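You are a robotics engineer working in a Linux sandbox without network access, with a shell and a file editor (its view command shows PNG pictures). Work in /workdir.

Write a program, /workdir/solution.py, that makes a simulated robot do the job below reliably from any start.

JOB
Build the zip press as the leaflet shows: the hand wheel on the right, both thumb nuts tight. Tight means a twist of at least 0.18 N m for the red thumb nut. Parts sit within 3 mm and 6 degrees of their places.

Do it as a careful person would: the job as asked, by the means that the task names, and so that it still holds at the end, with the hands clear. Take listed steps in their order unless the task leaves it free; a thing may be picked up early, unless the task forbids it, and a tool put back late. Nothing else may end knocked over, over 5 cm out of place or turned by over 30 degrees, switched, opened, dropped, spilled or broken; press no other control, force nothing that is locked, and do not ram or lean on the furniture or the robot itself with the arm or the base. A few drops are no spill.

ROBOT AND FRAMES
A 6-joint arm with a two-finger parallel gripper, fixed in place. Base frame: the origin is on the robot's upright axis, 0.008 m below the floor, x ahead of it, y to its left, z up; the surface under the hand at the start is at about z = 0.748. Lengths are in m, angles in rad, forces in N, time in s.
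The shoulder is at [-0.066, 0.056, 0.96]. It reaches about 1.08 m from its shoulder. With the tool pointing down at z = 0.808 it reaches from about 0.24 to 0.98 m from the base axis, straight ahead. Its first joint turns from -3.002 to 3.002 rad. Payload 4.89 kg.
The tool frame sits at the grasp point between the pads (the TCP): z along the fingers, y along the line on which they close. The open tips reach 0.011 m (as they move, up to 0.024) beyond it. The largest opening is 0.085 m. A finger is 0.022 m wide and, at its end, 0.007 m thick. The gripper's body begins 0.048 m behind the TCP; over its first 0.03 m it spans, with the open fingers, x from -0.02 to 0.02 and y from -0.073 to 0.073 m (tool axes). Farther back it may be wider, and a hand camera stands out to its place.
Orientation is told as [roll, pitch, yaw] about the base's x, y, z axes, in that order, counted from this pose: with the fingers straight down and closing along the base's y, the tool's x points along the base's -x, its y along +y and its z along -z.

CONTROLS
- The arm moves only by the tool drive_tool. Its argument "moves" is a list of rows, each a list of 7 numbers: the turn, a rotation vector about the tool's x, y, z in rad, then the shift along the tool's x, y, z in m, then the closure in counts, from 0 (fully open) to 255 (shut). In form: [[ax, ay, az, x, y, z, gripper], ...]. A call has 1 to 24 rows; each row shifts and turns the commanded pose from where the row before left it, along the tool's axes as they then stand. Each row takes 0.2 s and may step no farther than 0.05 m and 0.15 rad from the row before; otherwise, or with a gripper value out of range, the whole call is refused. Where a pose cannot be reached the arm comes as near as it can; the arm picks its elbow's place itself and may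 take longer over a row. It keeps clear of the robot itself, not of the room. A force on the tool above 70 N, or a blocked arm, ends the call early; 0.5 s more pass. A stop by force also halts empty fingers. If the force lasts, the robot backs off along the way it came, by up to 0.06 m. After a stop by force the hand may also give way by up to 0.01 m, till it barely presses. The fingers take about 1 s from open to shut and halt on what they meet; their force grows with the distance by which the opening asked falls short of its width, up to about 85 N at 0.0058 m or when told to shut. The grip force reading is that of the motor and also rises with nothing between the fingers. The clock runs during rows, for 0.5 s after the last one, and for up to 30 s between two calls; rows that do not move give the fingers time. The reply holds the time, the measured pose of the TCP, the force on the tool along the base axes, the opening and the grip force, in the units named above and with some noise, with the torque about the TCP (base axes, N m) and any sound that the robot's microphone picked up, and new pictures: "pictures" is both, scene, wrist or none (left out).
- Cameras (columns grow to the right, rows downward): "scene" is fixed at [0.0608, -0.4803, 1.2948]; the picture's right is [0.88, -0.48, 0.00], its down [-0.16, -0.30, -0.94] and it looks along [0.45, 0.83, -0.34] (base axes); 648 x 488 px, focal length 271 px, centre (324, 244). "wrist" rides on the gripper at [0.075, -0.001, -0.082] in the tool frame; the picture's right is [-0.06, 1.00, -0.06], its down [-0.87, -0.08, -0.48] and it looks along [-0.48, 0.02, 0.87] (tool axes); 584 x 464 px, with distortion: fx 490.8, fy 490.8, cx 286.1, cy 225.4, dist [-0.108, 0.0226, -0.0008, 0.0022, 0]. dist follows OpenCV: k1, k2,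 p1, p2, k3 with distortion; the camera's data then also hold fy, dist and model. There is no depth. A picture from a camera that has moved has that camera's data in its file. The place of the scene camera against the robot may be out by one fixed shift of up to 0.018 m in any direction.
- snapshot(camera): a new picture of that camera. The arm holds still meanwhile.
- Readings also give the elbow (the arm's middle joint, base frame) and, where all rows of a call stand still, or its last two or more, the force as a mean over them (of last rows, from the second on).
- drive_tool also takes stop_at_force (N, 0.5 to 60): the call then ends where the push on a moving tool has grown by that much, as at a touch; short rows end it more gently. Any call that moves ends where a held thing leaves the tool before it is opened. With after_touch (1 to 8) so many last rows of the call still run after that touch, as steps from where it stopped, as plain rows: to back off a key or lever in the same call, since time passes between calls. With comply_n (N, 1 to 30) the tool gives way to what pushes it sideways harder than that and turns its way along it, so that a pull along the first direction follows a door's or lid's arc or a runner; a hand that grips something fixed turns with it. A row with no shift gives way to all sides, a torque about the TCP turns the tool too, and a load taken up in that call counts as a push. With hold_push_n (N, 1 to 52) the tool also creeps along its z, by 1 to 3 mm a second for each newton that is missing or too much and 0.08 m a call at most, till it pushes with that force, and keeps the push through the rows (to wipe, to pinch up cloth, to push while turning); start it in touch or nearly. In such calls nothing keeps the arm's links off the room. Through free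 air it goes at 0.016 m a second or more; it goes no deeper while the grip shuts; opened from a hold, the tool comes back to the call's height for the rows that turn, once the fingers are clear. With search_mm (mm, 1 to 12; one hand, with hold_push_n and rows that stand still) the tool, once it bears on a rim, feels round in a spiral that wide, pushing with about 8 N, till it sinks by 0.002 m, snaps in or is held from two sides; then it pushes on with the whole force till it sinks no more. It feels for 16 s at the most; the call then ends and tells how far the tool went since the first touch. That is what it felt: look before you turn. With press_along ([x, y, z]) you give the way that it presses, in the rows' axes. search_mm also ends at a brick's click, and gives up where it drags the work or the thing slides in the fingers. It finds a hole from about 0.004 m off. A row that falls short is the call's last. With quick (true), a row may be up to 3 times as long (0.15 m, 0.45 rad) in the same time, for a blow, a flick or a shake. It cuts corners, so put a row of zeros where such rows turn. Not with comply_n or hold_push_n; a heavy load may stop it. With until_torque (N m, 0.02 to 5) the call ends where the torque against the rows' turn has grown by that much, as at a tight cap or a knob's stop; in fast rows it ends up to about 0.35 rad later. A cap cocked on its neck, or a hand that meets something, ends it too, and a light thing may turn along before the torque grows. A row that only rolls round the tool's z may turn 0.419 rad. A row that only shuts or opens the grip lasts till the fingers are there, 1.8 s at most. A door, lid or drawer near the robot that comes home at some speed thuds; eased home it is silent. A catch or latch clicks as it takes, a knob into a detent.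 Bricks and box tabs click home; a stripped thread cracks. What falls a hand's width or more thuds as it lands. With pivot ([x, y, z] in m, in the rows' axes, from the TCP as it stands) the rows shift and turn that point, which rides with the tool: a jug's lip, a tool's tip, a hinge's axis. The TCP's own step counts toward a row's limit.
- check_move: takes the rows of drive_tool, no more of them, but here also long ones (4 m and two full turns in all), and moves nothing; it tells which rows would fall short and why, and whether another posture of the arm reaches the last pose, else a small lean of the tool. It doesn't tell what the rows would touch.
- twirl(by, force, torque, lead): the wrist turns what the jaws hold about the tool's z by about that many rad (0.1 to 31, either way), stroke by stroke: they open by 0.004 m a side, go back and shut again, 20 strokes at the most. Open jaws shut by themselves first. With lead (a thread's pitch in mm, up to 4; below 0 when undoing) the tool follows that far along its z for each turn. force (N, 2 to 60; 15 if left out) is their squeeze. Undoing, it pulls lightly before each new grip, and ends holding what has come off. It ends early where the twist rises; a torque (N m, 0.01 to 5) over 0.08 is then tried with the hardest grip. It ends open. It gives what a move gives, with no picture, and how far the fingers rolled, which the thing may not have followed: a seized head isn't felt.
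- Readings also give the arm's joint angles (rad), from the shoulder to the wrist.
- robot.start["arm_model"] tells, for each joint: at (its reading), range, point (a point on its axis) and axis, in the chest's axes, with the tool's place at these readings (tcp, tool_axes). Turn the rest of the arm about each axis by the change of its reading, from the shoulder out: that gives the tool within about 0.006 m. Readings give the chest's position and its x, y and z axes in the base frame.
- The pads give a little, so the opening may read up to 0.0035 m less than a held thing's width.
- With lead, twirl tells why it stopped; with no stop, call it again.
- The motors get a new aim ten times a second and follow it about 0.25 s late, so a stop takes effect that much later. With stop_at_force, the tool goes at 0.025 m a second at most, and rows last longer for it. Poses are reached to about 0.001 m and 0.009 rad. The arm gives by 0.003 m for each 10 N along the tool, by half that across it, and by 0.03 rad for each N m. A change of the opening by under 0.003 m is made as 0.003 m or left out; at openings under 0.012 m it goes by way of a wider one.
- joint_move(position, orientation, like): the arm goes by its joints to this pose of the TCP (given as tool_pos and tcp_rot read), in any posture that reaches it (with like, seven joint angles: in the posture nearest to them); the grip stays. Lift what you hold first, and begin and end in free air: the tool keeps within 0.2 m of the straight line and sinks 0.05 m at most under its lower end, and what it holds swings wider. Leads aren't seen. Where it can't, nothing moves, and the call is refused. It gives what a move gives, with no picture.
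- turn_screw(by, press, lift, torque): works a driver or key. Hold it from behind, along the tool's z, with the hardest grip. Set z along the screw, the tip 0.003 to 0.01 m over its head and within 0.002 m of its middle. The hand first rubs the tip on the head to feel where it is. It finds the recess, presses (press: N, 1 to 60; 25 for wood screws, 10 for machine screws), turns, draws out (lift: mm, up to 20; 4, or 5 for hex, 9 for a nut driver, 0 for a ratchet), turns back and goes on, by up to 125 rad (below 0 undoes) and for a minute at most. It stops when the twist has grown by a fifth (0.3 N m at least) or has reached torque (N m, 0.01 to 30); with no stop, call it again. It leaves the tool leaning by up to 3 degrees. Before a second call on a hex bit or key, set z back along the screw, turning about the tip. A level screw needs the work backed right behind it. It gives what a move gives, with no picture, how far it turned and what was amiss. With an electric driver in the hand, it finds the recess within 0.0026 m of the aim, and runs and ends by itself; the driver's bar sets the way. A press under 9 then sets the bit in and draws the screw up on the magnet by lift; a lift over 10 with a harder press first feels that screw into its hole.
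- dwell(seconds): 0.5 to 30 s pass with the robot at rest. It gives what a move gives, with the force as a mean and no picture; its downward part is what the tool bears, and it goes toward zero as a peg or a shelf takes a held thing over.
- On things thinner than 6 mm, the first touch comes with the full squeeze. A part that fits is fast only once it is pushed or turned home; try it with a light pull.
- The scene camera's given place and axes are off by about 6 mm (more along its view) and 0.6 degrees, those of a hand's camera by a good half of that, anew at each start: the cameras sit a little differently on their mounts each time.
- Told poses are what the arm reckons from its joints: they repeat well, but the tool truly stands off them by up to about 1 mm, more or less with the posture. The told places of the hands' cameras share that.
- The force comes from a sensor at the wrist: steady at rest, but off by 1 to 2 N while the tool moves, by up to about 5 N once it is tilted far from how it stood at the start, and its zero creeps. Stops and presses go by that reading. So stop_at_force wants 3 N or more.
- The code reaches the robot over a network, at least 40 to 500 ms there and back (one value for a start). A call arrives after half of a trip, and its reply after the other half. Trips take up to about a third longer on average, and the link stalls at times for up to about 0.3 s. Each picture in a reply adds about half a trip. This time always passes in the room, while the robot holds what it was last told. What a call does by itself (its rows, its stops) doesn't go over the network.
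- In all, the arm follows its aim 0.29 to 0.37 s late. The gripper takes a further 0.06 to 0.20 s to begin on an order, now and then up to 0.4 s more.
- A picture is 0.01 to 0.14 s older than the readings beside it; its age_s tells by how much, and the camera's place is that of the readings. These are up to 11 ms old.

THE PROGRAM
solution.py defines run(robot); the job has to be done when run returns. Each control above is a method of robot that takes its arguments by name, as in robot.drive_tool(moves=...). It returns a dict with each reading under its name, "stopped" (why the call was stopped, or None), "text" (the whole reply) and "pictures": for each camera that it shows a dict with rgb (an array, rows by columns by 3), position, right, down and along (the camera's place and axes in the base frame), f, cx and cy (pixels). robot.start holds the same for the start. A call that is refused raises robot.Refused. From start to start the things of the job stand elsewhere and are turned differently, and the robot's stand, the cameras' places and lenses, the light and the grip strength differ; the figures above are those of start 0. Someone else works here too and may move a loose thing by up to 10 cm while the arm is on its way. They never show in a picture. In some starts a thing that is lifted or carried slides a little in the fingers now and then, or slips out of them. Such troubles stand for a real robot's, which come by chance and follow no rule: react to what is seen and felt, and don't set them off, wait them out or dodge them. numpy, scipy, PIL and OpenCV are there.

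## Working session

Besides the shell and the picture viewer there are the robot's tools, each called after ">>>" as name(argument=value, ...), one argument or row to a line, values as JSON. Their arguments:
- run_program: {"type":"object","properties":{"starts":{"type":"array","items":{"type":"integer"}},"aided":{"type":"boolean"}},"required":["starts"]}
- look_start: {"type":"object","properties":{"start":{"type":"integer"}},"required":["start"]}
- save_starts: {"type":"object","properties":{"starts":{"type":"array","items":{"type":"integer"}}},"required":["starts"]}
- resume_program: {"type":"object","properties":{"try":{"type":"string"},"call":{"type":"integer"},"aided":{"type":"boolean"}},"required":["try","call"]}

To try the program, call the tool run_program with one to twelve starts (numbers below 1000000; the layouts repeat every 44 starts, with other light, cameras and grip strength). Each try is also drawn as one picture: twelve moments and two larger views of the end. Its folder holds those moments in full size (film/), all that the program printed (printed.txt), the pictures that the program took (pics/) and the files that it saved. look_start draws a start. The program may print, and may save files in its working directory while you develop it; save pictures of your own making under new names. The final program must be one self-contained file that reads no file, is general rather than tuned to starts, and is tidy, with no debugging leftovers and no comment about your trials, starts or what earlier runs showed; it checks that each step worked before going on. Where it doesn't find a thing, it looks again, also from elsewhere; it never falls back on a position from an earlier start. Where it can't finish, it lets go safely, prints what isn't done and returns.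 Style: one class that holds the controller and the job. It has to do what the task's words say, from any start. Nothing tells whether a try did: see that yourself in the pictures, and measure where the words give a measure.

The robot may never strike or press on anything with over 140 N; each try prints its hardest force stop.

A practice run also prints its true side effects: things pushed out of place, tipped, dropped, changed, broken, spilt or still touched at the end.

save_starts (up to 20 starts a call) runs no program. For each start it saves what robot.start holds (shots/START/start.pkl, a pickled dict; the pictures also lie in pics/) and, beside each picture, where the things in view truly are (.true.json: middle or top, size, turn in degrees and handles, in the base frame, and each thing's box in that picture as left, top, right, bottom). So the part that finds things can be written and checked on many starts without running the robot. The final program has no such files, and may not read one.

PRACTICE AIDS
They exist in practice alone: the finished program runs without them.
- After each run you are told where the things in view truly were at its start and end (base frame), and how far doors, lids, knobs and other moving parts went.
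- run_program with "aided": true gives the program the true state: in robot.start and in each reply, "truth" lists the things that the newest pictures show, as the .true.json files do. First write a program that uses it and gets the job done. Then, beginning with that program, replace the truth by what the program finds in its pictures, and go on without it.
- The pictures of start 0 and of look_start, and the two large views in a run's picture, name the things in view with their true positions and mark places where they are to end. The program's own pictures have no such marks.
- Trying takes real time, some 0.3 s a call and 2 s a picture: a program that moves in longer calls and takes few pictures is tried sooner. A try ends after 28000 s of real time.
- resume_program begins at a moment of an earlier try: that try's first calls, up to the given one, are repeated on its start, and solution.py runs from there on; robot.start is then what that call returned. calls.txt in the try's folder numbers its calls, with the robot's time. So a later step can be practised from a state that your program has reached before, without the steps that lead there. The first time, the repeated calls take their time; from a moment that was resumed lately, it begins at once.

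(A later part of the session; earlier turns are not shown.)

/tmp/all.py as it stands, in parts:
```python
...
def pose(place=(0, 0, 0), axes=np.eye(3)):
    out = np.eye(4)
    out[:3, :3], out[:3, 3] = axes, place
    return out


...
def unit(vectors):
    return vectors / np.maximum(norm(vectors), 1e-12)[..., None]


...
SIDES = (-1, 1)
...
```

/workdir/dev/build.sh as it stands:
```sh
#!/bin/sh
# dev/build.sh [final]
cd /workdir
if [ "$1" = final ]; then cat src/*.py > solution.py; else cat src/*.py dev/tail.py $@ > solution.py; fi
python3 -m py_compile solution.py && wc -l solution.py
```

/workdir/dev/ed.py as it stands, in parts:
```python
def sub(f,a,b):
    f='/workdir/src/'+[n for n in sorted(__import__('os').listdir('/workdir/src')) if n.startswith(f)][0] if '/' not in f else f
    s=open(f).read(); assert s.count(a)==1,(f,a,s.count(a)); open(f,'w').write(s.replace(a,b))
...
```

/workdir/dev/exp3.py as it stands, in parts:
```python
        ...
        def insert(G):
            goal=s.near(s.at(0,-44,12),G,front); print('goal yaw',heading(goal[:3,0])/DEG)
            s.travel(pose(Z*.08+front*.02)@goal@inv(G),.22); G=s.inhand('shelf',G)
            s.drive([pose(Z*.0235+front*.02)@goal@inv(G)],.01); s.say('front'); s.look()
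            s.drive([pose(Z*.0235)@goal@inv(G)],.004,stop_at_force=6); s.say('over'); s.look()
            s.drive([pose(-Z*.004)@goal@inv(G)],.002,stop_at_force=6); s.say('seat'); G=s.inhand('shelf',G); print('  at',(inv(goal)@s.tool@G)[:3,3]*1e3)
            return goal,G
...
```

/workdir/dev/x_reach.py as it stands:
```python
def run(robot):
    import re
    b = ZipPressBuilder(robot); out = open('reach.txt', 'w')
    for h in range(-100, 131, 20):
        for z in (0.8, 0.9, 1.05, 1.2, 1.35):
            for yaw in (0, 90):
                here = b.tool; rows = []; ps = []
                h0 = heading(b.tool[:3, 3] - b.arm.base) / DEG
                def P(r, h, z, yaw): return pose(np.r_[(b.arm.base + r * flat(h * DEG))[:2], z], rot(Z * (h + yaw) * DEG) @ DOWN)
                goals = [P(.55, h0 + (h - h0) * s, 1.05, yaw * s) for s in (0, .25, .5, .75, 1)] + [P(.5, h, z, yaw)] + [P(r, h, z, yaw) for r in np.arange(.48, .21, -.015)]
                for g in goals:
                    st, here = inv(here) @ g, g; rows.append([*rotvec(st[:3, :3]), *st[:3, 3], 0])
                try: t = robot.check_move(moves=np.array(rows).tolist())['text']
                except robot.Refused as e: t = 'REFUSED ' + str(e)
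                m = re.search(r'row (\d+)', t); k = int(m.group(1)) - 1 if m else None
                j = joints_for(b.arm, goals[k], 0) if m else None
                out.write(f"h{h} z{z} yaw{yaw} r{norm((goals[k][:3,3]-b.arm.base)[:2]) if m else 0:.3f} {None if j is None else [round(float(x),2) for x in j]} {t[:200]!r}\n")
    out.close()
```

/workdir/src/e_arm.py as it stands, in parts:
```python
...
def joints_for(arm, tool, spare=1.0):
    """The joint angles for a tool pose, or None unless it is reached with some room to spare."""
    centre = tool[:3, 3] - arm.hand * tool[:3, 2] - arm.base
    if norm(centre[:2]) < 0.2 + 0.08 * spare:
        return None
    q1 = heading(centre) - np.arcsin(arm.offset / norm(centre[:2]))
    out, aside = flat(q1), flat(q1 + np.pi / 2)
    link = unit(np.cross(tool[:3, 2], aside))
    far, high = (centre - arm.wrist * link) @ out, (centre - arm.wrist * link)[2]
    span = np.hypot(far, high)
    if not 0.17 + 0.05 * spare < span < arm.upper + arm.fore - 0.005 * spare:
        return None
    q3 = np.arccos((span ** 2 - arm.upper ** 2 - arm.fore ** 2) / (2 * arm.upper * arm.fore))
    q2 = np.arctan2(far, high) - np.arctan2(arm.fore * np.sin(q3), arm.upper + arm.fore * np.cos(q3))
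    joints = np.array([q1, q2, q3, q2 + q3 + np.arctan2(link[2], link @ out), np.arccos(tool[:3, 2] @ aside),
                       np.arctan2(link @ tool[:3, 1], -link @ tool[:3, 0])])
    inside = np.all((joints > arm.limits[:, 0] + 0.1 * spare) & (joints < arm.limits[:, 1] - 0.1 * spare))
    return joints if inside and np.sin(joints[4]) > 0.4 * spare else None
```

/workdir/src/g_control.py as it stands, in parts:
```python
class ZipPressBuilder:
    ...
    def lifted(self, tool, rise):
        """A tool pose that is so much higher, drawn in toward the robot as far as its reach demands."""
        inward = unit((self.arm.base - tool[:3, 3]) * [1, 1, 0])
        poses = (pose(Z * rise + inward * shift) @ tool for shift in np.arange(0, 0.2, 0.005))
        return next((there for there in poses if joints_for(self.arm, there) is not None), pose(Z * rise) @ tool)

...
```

```bash
cd /workdir && sed -E "s/'.*(row [0-9]+: [^;]*);.*/\1/" runs/023_start67/reach.txt | cut -c1-130 | head -120
```

```text
h-100 z0.8 yaw0 r0.000 None 'REFUSED the rows must be a list of 1 to 24 entries'
h-100 z0.8 yaw90 r0.000 None 'REFUSED the rows must be a list of 1 to 24 entries'
h-100 z0.9 yaw0 r0.000 None 'REFUSED the rows must be a list of 1 to 24 entries'
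h-100 z0.9 yaw90 r0.000 None 'REFUSED the rows must be a list of 1 to 24 entries'
h-100 z1.05 yaw0 r0.000 None 'REFUSED the rows must be a list of 1 to 24 entries'
h-100 z1.05 yaw90 r0.000 None 'REFUSED the rows must be a list of 1 to 24 entries'
h-100 z1.2 yaw0 r0.000 None 'REFUSED the rows must be a list of 1 to 24 entries'
h-100 z1.2 yaw90 r0.000 None 'REFUSED the rows must be a list of 1 to 24 entries'
h-100 z1.35 yaw0 r0.000 None 'REFUSED the rows must be a list of 1 to 24 entries'
h-100 z1.35 yaw90 r0.000 None 'REFUSED the rows must be a list of 1 to 24 entries'
h-80 z0.8 yaw0 r0.000 None 'REFUSED the rows must be a list of 1 to 24 entries'
h-80 z0.8 yaw90 r0.000 None 'REFUSED the rows must be a list of 1 to 24 entries'
h-80 z0.9 yaw0 r0.000 None 'REFUSED the rows must be a list of 1 to 24 entries'
h-80 z0.9 yaw90 r0.000 None 'REFUSED the rows must be a list of 1 to 24 entries'
h-80 z1.05 yaw0 r0.000 None 'REFUSED the rows must be a list of 1 to 24 entries'
h-80 z1.05 yaw90 r0.000 None 'REFUSED the rows must be a list of 1 to 24 entries'
h-80 z1.2 yaw0 r0.000 None 'REFUSED the rows must be a list of 1 to 24 entries'
h-80 z1.2 yaw90 r0.000 None 'REFUSED the rows must be a list of 1 to 24 entries'
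h-80 z1.35 yaw0 r0.000 None 'REFUSED the rows must be a list of 1 to 24 entries'
h-80 z1.35 yaw90 r0.000 None 'REFUSED the rows must be a list of 1 to 24 entries'
h-60 z0.8 yaw0 r0.000 None 'REFUSED the rows must be a list of 1 to 24 entries'
h-60 z0.8 yaw90 r0.000 None 'REFUSED the rows must be a list of 1 to 24 entries'
h-60 z0.9 yaw0 r0.000 None 'REFUSED the rows must be a list of 1 to 24 entries'
h-60 z0.9 yaw90 r0.000 None 'REFUSED the rows must be a list of 1 to 24 entries'
h-60 z1.05 yaw0 r0.000 None 'REFUSED the rows must be a list of 1 to 24 entries'
h-60 z1.05 yaw90 r0.000 None 'REFUSED the rows must be a list of 1 to 24 entries'
h-60 z1.2 yaw0 r0.000 None 'REFUSED the rows must be a list of 1 to 24 entries'
h-60 z1.2 yaw90 r0.000 None 'REFUSED the rows must be a list of 1 to 24 entries'
h-60 z1.35 yaw0 r0.000 None 'REFUSED the rows must be a list of 1 to 24 entries'
h-60 z1.35 yaw90 r0.000 None 'REFUSED the rows must be a list of 1 to 24 entries'
h-40 z0.8 yaw0 r0.000 None 'REFUSED the rows must be a list of 1 to 24 entries'
h-40 z0.8 yaw90 r0.000 None 'REFUSED the rows must be a list of 1 to 24 entries'
h-40 z0.9 yaw0 r0.000 None 'REFUSED the rows must be a list of 1 to 24 entries'
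h-40 z0.9 yaw90 r0.000 None 'REFUSED the rows must be a list of 1 to 24 entries'
h-40 z1.05 yaw0 r0.000 None 'REFUSED the rows must be a list of 1 to 24 entries'
h-40 z1.05 yaw90 r0.000 None 'REFUSED the rows must be a list of 1 to 24 entries'
h-40 z1.2 yaw0 r0.000 None 'REFUSED the rows must be a list of 1 to 24 entries'
h-40 z1.2 yaw90 r0.000 None 'REFUSED the rows must be a list of 1 to 24 entries'
h-40 z1.35 yaw0 r0.000 None 'REFUSED the rows must be a list of 1 to 24 entries'
h-40 z1.35 yaw90 r0.000 None 'REFUSED the rows must be a list of 1 to 24 entries'
h-20 z0.8 yaw0 r0.000 None 'REFUSED the rows must be a list of 1 to 24 entries'
h-20 z0.8 yaw90 r0.000 None 'REFUSED the rows must be a list of 1 to 24 entries'
h-20 z0.9 yaw0 r0.000 None 'REFUSED the rows must be a list of 1 to 24 entries'
h-20 z0.9 yaw90 r0.000 None 'REFUSED the rows must be a list of 1 to 24 entries'
h-20 z1.05 yaw0 r0.000 None 'REFUSED the rows must be a list of 1 to 24 entries'
h-20 z1.05 yaw90 r0.000 None 'REFUSED the rows must be a list of 1 to 24 entries'
h-20 z1.2 yaw0 r0.000 None 'REFUSED the rows must be a list of 1 to 24 entries'
h-20 z1.2 yaw90 r0.000 None 'REFUSED the rows must be a list of 1 to 24 entries'
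h-20 z1.35 yaw0 r0.000 None 'REFUSED the rows must be a list of 1 to 24 entries'
h-20 z1.35 yaw90 r0.000 None 'REFUSED the rows must be a list of 1 to 24 entries'
h0 z0.8 yaw0 r0.000 None 'REFUSED the rows must be a list of 1 to 24 entries'
h0 z0.8 yaw90 r0.000 None 'REFUSED the rows must be a list of 1 to 24 entries'
h0 z0.9 yaw0 r0.000 None 'REFUSED the rows must be a list of 1 to 24 entries'
h0 z0.9 yaw90 r0.000 None 'REFUSED the rows must be a list of 1 to 24 entries'
h0 z1.05 yaw0 r0.000 None 'REFUSED the rows must be a list of 1 to 24 entries'
h0 z1.05 yaw90 r0.000 None 'REFUSED the rows must be a list of 1 to 24 entries'
h0 z1.2 yaw0 r0.000 None 'REFUSED the rows must be a list of 1 to 24 entries'
h0 z1.2 yaw90 r0.000 None 'REFUSED the rows must be a list of 1 to 24 entries'
h0 z1.35 yaw0 r0.000 None 'REFUSED the rows must be a list of 1 to 24 entries'
h0 z1.35 yaw90 r0.000 None 'REFUSED the rows must be a list of 1 to 24 entries'
h20 z0.8 yaw0 r0.000 None 'REFUSED the rows must be a list of 1 to 24 entries'
h20 z0.8 yaw90 r0.000 None 'REFUSED the rows must be a list of 1 to 24 entries'
h20 z0.9 yaw0 r0.000 None 'REFUSED the rows must be a list of 1 to 24 entries'
h20 z0.9 yaw90 r0.000 None 'REFUSED the rows must be a list of 1 to 24 entries'
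h20 z1.05 yaw0 r0.000 None 'REFUSED the rows must be a list of 1 to 24 entries'
h20 z1.05 yaw90 r0.000 None 'REFUSED the rows must be a list of 1 to 24 entries'
h20 z1.2 yaw0 r0.000 None 'REFUSED the rows must be a list of 1 to 24 entries'
h20 z1.2 yaw90 r0.000 None 'REFUSED the rows must be a list of 1 to 24 entries'
h20 z1.35 yaw0 r0.000 None 'REFUSED the rows must be a list of 1 to 24 entries'
h20 z1.35 yaw90 r0.000 None 'REFUSED the rows must be a list of 1 to 24 entries'
h40 z0.8 yaw0 r0.000 None 'REFUSED the rows must be a list of 1 to 24 entries'
h40 z0.8 yaw90 r0.000 None 'REFUSED the rows must be a list of 1 to 24 entries'
h40 z0.9 yaw0 r0.000 None 'REFUSED the rows must be a list of 1 to 24 entries'
h40 z0.9 yaw90 r0.000 None 'REFUSED the rows must be a list of 1 to 24 entries'
h40 z1.05 yaw0 r0.000 None 'REFUSED the rows must be a list of 1 to 24 entries'
h40 z1.05 yaw90 r0.000 None 'REFUSED the rows must be a list of 1 to 24 entries'
h40 z1.2 yaw0 r0.000 None 'REFUSED the rows must be a list of 1 to 24 entries'
h40 z1.2 yaw90 r0.000 None 'REFUSED the rows must be a list of 1 to 24 entries'
h40 z1.35 yaw0 r0.000 None 'REFUSED the rows must be a list of 1 to 24 entries'
h40 z1.35 yaw90 r0.000 None 'REFUSED the rows must be a list of 1 to 24 entries'
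h60 z0.8 yaw0 r0.000 None 'REFUSED the rows must be a list of 1 to 24 entries'
h60 z0.8 yaw90 r0.000 None 'REFUSED the rows must be a list of 1 to 24 entries'
h60 z0.9 yaw0 r0.000 None 'REFUSED the rows must be a list of 1 to 24 entries'
h60 z0.9 yaw90 r0.000 None 'REFUSED the rows must be a list of 1 to 24 entries'
h60 z1.05 yaw0 r0.000 None 'REFUSED the rows must be a list of 1 to 24 entries'
h60 z1.05 yaw90 r0.000 None 'REFUSED the rows must be a list of 1 to 24 entries'
h60 z1.2 yaw0 r0.000 None 'REFUSED the rows must be a list of 1 to 24 entries'
h60 z1.2 yaw90 r0.000 None 'REFUSED the rows must be a list of 1 to 24 entries'
h60 z1.35 yaw0 r0.000 None 'REFUSED the rows must be a list of 1 to 24 entries'
h60 z1.35 yaw90 r0.000 None 'REFUSED the rows must be a list of 1 to 24 entries'
h80 z0.8 yaw0 r0.000 None 'REFUSED the rows must be a list of 1 to 24 entries'
h80 z0.8 yaw90 r0.000 None 'REFUSED the rows must be a list of 1 to 24 entries'
h80 z0.9 yaw0 r0.000 None 'REFUSED the rows must be a list of 1 to 24 entries'
h80 z0.9 yaw90 r0.000 None 'REFUSED the rows must be a list of 1 to 24 entries'
h80 z1.05 yaw0 r0.000 None 'REFUSED the rows must be a list of 1 to 24 entries'
h80 z1.05 yaw90 r0.000 None 'REFUSED the rows must be a list of 1 to 24 entries'
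h80 z1.2 yaw0 r0.000 None 'REFUSED the rows must be a list of 1 to 24 entries'
h80 z1.2 yaw90 r0.000 None 'REFUSED the rows must be a list of 1 to 24 entries'
h80 z1.35 yaw0 r0.000 None 'REFUSED the rows must be a list of 1 to 24 entries'
h80 z1.35 yaw90 r0.000 None 'REFUSED the rows must be a list of 1 to 24 entries'
h100 z0.8 yaw0 r0.000 None 'REFUSED the rows must be a list of 1 to 24 entries'
h100 z0.8 yaw90 r0.000 None 'REFUSED the rows must be a list of 1 to 24 entries'
h100 z0.9 yaw0 r0.000 None 'REFUSED the rows must be a list of 1 to 24 entries'
h100 z0.9 yaw90 r0.000 None 'REFUSED the rows must be a list of 1 to 24 entries'
h100 z1.05 yaw0 r0.000 None 'REFUSED the rows must be a list of 1 to 24 entries'
h100 z1.05 yaw90 r0.000 None 'REFUSED the rows must be a list of 1 to 24 entries'
h100 z1.2 yaw0 r0.000 None 'REFUSED the rows must be a list of 1 to 24 entries'
h100 z1.2 yaw90 r0.000 None 'REFUSED the rows must be a list of 1 to 24 entries'
h100 z1.35 yaw0 r0.000 None 'REFUSED the rows must be a list of 1 to 24 entries'
h100 z1.35 yaw90 r0.000 None 'REFUSED the rows must be a list of 1 to 24 entries'
h120 z0.8 yaw0 r0.000 None 'REFUSED the rows must be a list of 1 to 24 entries'
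h120 z0.8 yaw90 r0.000 None 'REFUSED the rows must be a list of 1 to 24 entries'
h120 z0.9 yaw0 r0.000 None 'REFUSED the rows must be a list of 1 to 24 entries'
h120 z0.9 yaw90 r0.000 None 'REFUSED the rows must be a list of 1 to 24 entries'
h120 z1.05 yaw0 r0.000 None 'REFUSED the rows must be a list of 1 to 24 entries'
h120 z1.05 yaw90 r0.000 None 'REFUSED the rows must be a list of 1 to 24 entries'
h120 z1.2 yaw0 r0.000 None 'REFUSED the rows must be a list of 1 to 24 entries'
h120 z1.2 yaw90 r0.000 None 'REFUSED the rows must be a list of 1 to 24 entries'
h120 z1.35 yaw0 r0.000 None 'REFUSED the rows must be a list of 1 to 24 entries'
h120 z1.35 yaw90 r0.000 None 'REFUSED the rows must be a list of 1 to 24 entries'
```

```bash
cd /workdir && sed -i 's/np.arange(.48, .21, -.015)/np.arange(.45, .22, -.015)/' dev/x_reach.py && dev/build.sh dev/x_reach.py
```

```text
1660 solution.py
```

>>> resume_program(
  try="023_start67",
  call=1,
)

```text
refused: try: one of 018_start67, 018_start60, 019_start65, 020_start65, 021_start65, 022_start50, 022_start60, 022_start46, 022_start65, 022_start67, 022_start63, 022_start51
```

>>> run_program(
  starts=[67],
)

```text
start 67: the program ran to its end; ended at 20 s after 120 calls; force stops 0; side effects: none; picture: runs/024_start67/film.png
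truly, at the start (base frame, m): blue bearing block middle [0.581, 0.379, 0.758], turned 67.0 degrees; blue bearing block middle [0.502, 0.463, 0.758], turned 38.0 degrees; blue bearing block middle [0.181, 0.525, 0.758], turned 86.0 degrees; blue bearing block middle [0.223, 0.791, 0.758], turned -176.0 degrees; silver drive roller middle [0.56, 0.211, 0.773], turned -31.0 degrees; orange rubber roller middle [0.223, 0.631, 0.773], turned -27.0 degrees; yellow bridge plate middle [0.729, 0.428, 0.752], turned -21.0 degrees; white feed shelf middle [0.463, 0.58, 0.764], turned -37.0 degrees; red thumb nut middle [0.31, 0.427, 0.751], turned 67.0 degrees; red thumb nut middle [0.416, 0.546, 0.751], turned -14.0 degrees; leaflet middle [0.538, 0.72, 0.866], turned -40.0 degrees; tumbler middle [0.19, 0.366, 0.789], turned -2.0 degrees; wooden roller rest middle [0.223, 0.632, 0.76], turned -27.0 degrees; wooden roller rest middle [0.548, 0.217, 0.76], turned -31.0 degrees
truly, at the end (base frame, m): blue bearing block middle [0.581, 0.379, 0.758], turned 67.0 degrees; blue bearing block middle [0.502, 0.463, 0.758], turned 38.0 degrees; blue bearing block middle [0.181, 0.525, 0.758], turned 86.0 degrees; blue bearing block middle [0.223, 0.791, 0.758], turned -176.0 degrees; silver drive roller middle [0.56, 0.211, 0.773], turned -31.0 degrees; orange rubber roller middle [0.223, 0.631, 0.773], turned -27.0 degrees; yellow bridge plate middle [0.729, 0.428, 0.752], turned -21.0 degrees; white feed shelf middle [0.463, 0.58, 0.764], turned -37.0 degrees; red thumb nut middle [0.31, 0.427, 0.751], turned 67.0 degrees; red thumb nut middle [0.416, 0.546, 0.751], turned -14.0 degrees; leaflet middle [0.538, 0.72, 0.866], turned -40.0 degrees; tumbler middle [0.19,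 0.366, 0.789], turned -2.0 degrees; wooden roller rest middle [0.223, 0.632, 0.76], turned -27.0 degrees; wooden roller rest middle [0.548, 0.217, 0.76], turned -31.0 degrees
```

```bash
cd /workdir && head -2 runs/024_start67/reach.txt; grep -c . runs/024_start67/reach.txt; grep "body" runs/024_start67/reach.txt | sed -E "s/ ['\"].*//" | head -60
```

```text
h-100 z0.8 yaw0 r0.500 [-2.02, 0.36, 2.15, 2.51, 1.57, -0.27] "would fall short: row 6, 7, 8, 9, 10, 11, 12, 13, 14, 15, 16, 17, 18, 19, 20, 21, 22 (row 6: the arm would meet the robot's body; short by 0.182 m and 0.0 rad; no clear posture reaches the last pose f"
h-100 z0.8 yaw90 r0.500 [-2.02, 0.36, 2.15, 2.51, 1.57, -1.84] "would fall short: row 6, 7, 8, 9, 10, 11, 12, 13, 14, 15, 16, 17, 18, 19, 20, 21, 22 (row 6: the arm would meet the robot's body; short by 0.185 m and 0.0 rad; no clear posture reaches the last pose f"
120
h-100 z0.8 yaw0 r0.500 [-2.02, 0.36, 2.15, 2.51, 1.57, -0.27]
h-100 z0.8 yaw90 r0.500 [-2.02, 0.36, 2.15, 2.51, 1.57, -1.84]
h-100 z0.9 yaw0 r0.500 [-2.02, 0.16, 2.06, 2.22, 1.57, -0.27]
h-100 z0.9 yaw90 r0.500 [-2.02, 0.16, 2.06, 2.22, 1.57, -1.84]
h-100 z1.05 yaw0 r0.500 [-2.02, 0.0, 1.81, 1.81, 1.57, -0.27]
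h-100 z1.05 yaw90 r0.500 [-2.02, 0.0, 1.81, 1.81, 1.57, -1.84]
h-100 z1.2 yaw0 r0.500 [-2.02, -0.01, 1.44, 1.42, 1.57, -0.27]
h-100 z1.2 yaw90 r0.500 [-2.02, -0.01, 1.44, 1.42, 1.57, -1.84]
h-100 z1.35 yaw0 r0.500 [-2.02, 0.12, 0.89, 1.01, 1.57, -0.27]
h-100 z1.35 yaw90 r0.500 [-2.02, 0.12, 0.89, 1.01, 1.57, -1.84]
h-80 z0.8 yaw0 r0.255 None
h-80 z0.8 yaw90 r0.270 None
h-80 z1.2 yaw0 r0.375 [-1.76, -0.32, 1.69, 1.37, 1.57, -0.37]
h-80 z1.2 yaw90 r0.375 [-1.76, -0.32, 1.69, 1.37, 1.57, -1.94]
h-80 z1.35 yaw0 r0.500 [-1.67, 0.12, 0.89, 1.01, 1.57, -0.27]
h-80 z1.35 yaw90 r0.500 [-1.67, 0.12, 0.89, 1.01, 1.57, -1.84]
h-60 z0.8 yaw0 r0.255 None
h-60 z0.8 yaw90 r0.270 None
h-60 z1.35 yaw0 r0.390 [-1.4, -0.15, 1.15, 1.0, 1.57, -0.35]
h-60 z1.35 yaw90 r0.390 [-1.4, -0.15, 1.15, 1.0, 1.57, -1.92]
h-40 z0.8 yaw0 r0.255 None
h-40 z0.8 yaw90 r0.255 None
h-20 z0.8 yaw0 r0.255 None
h-20 z0.8 yaw90 r0.255 None
h0 z0.8 yaw0 r0.255 None
h0 z0.8 yaw90 r0.255 None
h20 z0.8 yaw0 r0.255 None
h20 z0.8 yaw90 r0.255 None
h40 z0.8 yaw0 r0.255 None
h40 z0.8 yaw90 r0.255 None
h60 z0.8 yaw0 r0.255 None
h60 z0.8 yaw90 r0.255 None
h60 z0.9 yaw0 r0.285 [0.56, -0.45, 2.56, 2.11, 1.57, -0.49]
h60 z1.05 yaw0 r0.360 [0.67, -0.37, 2.1, 1.74, 1.57, -0.38]
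h60 z1.05 yaw90 r0.360 [0.67, -0.37, 2.1, 1.74, 1.57, -1.95]
h60 z1.2 yaw0 r0.360 [0.67, -0.36, 1.71, 1.36, 1.57, -0.38]
h60 z1.2 yaw90 r0.360 [0.67, -0.36, 1.71, 1.36, 1.57, -1.95]
h80 z0.8 yaw0 r0.255 None
h80 z0.8 yaw90 r0.255 None
h80 z0.9 yaw0 r0.315 [0.96, -0.34, 2.5, 2.16, 1.57, -0.44]
h80 z0.9 yaw90 r0.315 [0.96, -0.34, 2.5, 2.16, 1.57, -2.01]
h80 z1.05 yaw0 r0.375 [1.03, -0.32, 2.08, 1.75, 1.57, -0.37]
h80 z1.05 yaw90 r0.375 [1.03, -0.32, 2.08, 1.75, 1.57, -1.94]
h80 z1.2 yaw0 r0.390 [1.05, -0.28, 1.66, 1.38, 1.57, -0.35]
h80 z1.2 yaw90 r0.375 [1.03, -0.32, 1.69, 1.37, 1.57, -1.94]
h80 z1.35 yaw0 r0.315 [0.96, -0.32, 1.27, 0.95, 1.57, -0.44]
h80 z1.35 yaw90 r0.315 [0.96, -0.32, 1.27, 0.95, 1.57, -2.01]
h100 z0.8 yaw0 r0.255 None
h100 z0.8 yaw90 r0.255 None
h100 z0.9 yaw0 r0.330 [1.33, -0.28, 2.47, 2.19, 1.57, -0.42]
h100 z0.9 yaw90 r0.330 [1.33, -0.28, 2.47, 2.19, 1.57, -1.99]
h100 z1.05 yaw0 r0.405 [1.41, -0.24, 2.02, 1.78, 1.57, -0.34]
h100 z1.05 yaw90 r0.405 [1.41, -0.24, 2.02, 1.78, 1.57, -1.91]
h100 z1.2 yaw0 r0.405 [1.41, -0.25, 1.64, 1.39, 1.57, -0.34]
h100 z1.2 yaw90 r0.405 [1.41, -0.25, 1.64, 1.39, 1.57, -1.91]
h100 z1.35 yaw0 r0.345 [1.35, -0.25, 1.23, 0.97, 1.57, -0.4]
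h100 z1.35 yaw90 r0.345 [1.35, -0.25, 1.23, 0.97, 1.57, -1.97]
h120 z0.8 yaw0 r0.255 None
h120 z0.8 yaw90 r0.255 None
h120 z0.9 yaw0 r0.375 [1.73, -0.14, 2.37, 2.23, 1.57, -0.37]
```

```bash
cd /workdir && grep "body" runs/024_start67/reach.txt | sed -E "s/ ['\"].*//" | tail -n +61; cp -r src old/src_v6; cat dev/ed.py; python3 - <<'E'
import sys; sys.path.insert(0,'dev')
from ed import *
sub('e', """    inside = np.all((joints > arm.limits[:, 0] + 0.1 * spare) & (joints < arm.limits[:, 1] - 0.1 * spare))
    return joints if inside and np.sin(joints[4]) > 0.4 * spare else None
""", """    inside = np.all((joints > arm.limits[:, 0] + 0.1 * spare) & (joints < arm.limits[:, 1] - 0.1 * spare))
    clear_of_body = q2 > 0.2 * abs(q1) - 0.47 + 0.05 * spare
    return joints if inside and clear_of_body and np.sin(joints[4]) > 0.4 * spare else None
""")
sub('g', '''        """A tool pose that is so much higher, drawn in toward the robot as far as its reach demands."""
        inward = unit((self.arm.base - tool[:3, 3]) * [1, 1, 0])
        poses = (pose(Z * rise + inward * shift) @ tool for shift in np.arange(0, 0.2, 0.005))
''', '''        """A tool pose that is so much higher, and nearer to the robot or farther from it as its reach demands."""
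        outward = unit((tool[:3, 3] - self.arm.base) * [1, 1, 0])
        poses = (pose(Z * rise + side * shift * outward) @ tool for shift in np.arange(0, 0.2, 0.005) for side in SIDES)
''')
E
cat dev/t_plan.py; (python3 dev/t_plan.py 0 5 & python3 dev/t_plan.py 17 34; wait) 2>&1 | tail -60
```

```text
h120 z0.9 yaw90 r0.375 [1.73, -0.14, 2.37, 2.23, 1.57, -1.94]
h120 z1.05 yaw0 r0.450 [1.79, -0.12, 1.92, 1.8, 1.57, -0.3]
h120 z1.05 yaw90 r0.450 [1.79, -0.12, 1.92, 1.8, 1.57, -1.87]
h120 z1.2 yaw0 r0.450 [1.79, -0.14, 1.55, 1.41, 1.57, -0.3]
h120 z1.2 yaw90 r0.450 [1.79, -0.14, 1.55, 1.41, 1.57, -1.87]
h120 z1.35 yaw0 r0.405 [1.76, -0.12, 1.12, 1.01, 1.57, -0.34]
h120 z1.35 yaw90 r0.405 [1.76, -0.12, 1.12, 1.01, 1.57, -1.91]
def sub(f,a,b):
    f='/workdir/src/'+[n for n in sorted(__import__('os').listdir('/workdir/src')) if n.startswith(f)][0] if '/' not in f else f
    s=open(f).read(); assert s.count(a)==1,(f,a,s.count(a)); open(f,'w').write(s.replace(a,b))
def between(f,a,b,new):
    f='/workdir/src/'+[n for n in sorted(__import__('os').listdir('/workdir/src')) if n.startswith(f)][0]
    s=open(f).read(); i=s.index(a); j=s.index(b,i) if b else len(s); open(f,'w').write(s[:i]+new+s[j:])
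import sys; sys.path.insert(0,'dev')
from lib import *
import time
class Fake:
    Refused=KeyError
    def __init__(s,st): s.start=st; s.T=pose(st['tool_pos'],Rotation.from_euler('xyz',st['tcp_rot']).as_matrix()@DOWN); s.w=.085; s.t=0; s.hw=0
    def rep(s,**k): return {'tool_pos':s.T[:3,3].copy(),'tcp_rot':Rotation.from_matrix(s.T[:3,:3]@DOWN).as_euler('xyz'),'gripper_width':s.w,'stopped':None,'text':'',**k}
    def drive_tool(s,moves,**k):
        for m in moves:
            assert norm(np.array(m[:3]))<.15 and norm(np.array(m[3:6]))<.05
            s.T=s.T@pose(m[3:6],rot(m[:3])); s.t+=.2
        s.t+=.7; s.w=max(.085*(1-m[6]/255),s.hw); return s.rep()
    def twirl(s,**k): s.w=.037; return s.rep(text='rose to the torque')
class P(ZipPressBuilder):
    log=''
    def look(s):
        v=make_view(s.robot.start['pictures']['wrist']) if not hasattr(s,'v') else s.v; s.v=v; v.told=s.tool@s.told_mount; v.tool=s.tool; v.width=s.width; s.place_camera(v); return v
    def match(s,thing,views,g,spread=None): return Record(place=g[0],match=.8)
    def sightings(s,thing,*a): return [Record(place=thing.place,match=.8)]
    def measure_hold(s): return True
    def look_at(s,*a,**k):
        v=super().look_at(*a,**k)
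        if v is None: s.log+=' NOVIEW'
        return v
    def grip(s,part,g):
        s.robot.hw=g.width; s.log+=f" {part.name[:3]}{'' if g.target.final else '>PARK'}({angle_between(g.tool[:3,2],-Z)/DEG:.0f},{g.cost:.1f},{s.room_to_take(part,g)*1e3:.0f})"; super().grip(part,g)
def world(s,cls=P):
    W=pickle.load(open(f'dev/worlds/{s}.pkl','rb')); b=cls(Fake(start_of(s))); b.frame=W['frame']; b.table=b.frame[2,3]; b.resize(W['scale'])
    for n,p,sh in W['things']: b.add_thing(n,p,sh,n in PARTS)
    b.survey=lambda:True; b.carrying_height=LIFT; return b
if __name__=='__main__':
  for s in map(int,sys.argv[1:]):
    b=world(s); t=time.time(); b.build(); print(s,b.log,'sim',round(b.robot.t),'cpu',round(time.time()-t),flush=True)
The zip press is built.
0  blo(0,0.1,10) blo(0,0.2,7) bri>PARK(0,1.2,7) sil(0,0.4,10) blo(0,0.1,10) blo(0,0.1,10) ora(0,0.4,10) bri(0,0.2,10) nut(0,0.2,10) nut(0,0.2,10) she(0,0.2,10) sim 300 cpu 42
The zip press is built.
17  blo(0,0.3,10) blo(0,0.3,10) sil(0,0.2,10) blo(0,0.3,10) blo(0,0.1,10) ora(0,0.3,10) bri(10,2.0,6) nut(0,0.2,10) nut>PARK(20,4.0,10) nut(0,0.2,10) she(0,0.2,10) sim 291 cpu 68
The zip press is built.
5  blo(0,0.1,10) blo(0,0.2,10) sil(0,0.2,10) blo(0,0.1,10) blo(0,0.3,10) ora(0,0.4,10) bri(0,1.1,10) nut(0,0.2,10) nut(0,0.2,10) she(0,0.1,10) sim 281 cpu 36
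The zip press is built.
34  blo(0,0.0,7) blo(0,0.2,8) bri>PARK(0,1.0,10) sil(0,0.4,10) blo(0,0.1,10) blo(0,0.2,10) ora(0,0.4,10) bri(0,0.3,10) nut>PARK(20,3.8,10) nut(0,0.2,10) nut>PARK(28,4.6,10) nut(0,0.2,10) she(0,0.1,10) sim 338 cpu 59
```

```bash
cd /workdir && dev/build.sh
```

```text
1641 solution.py
```

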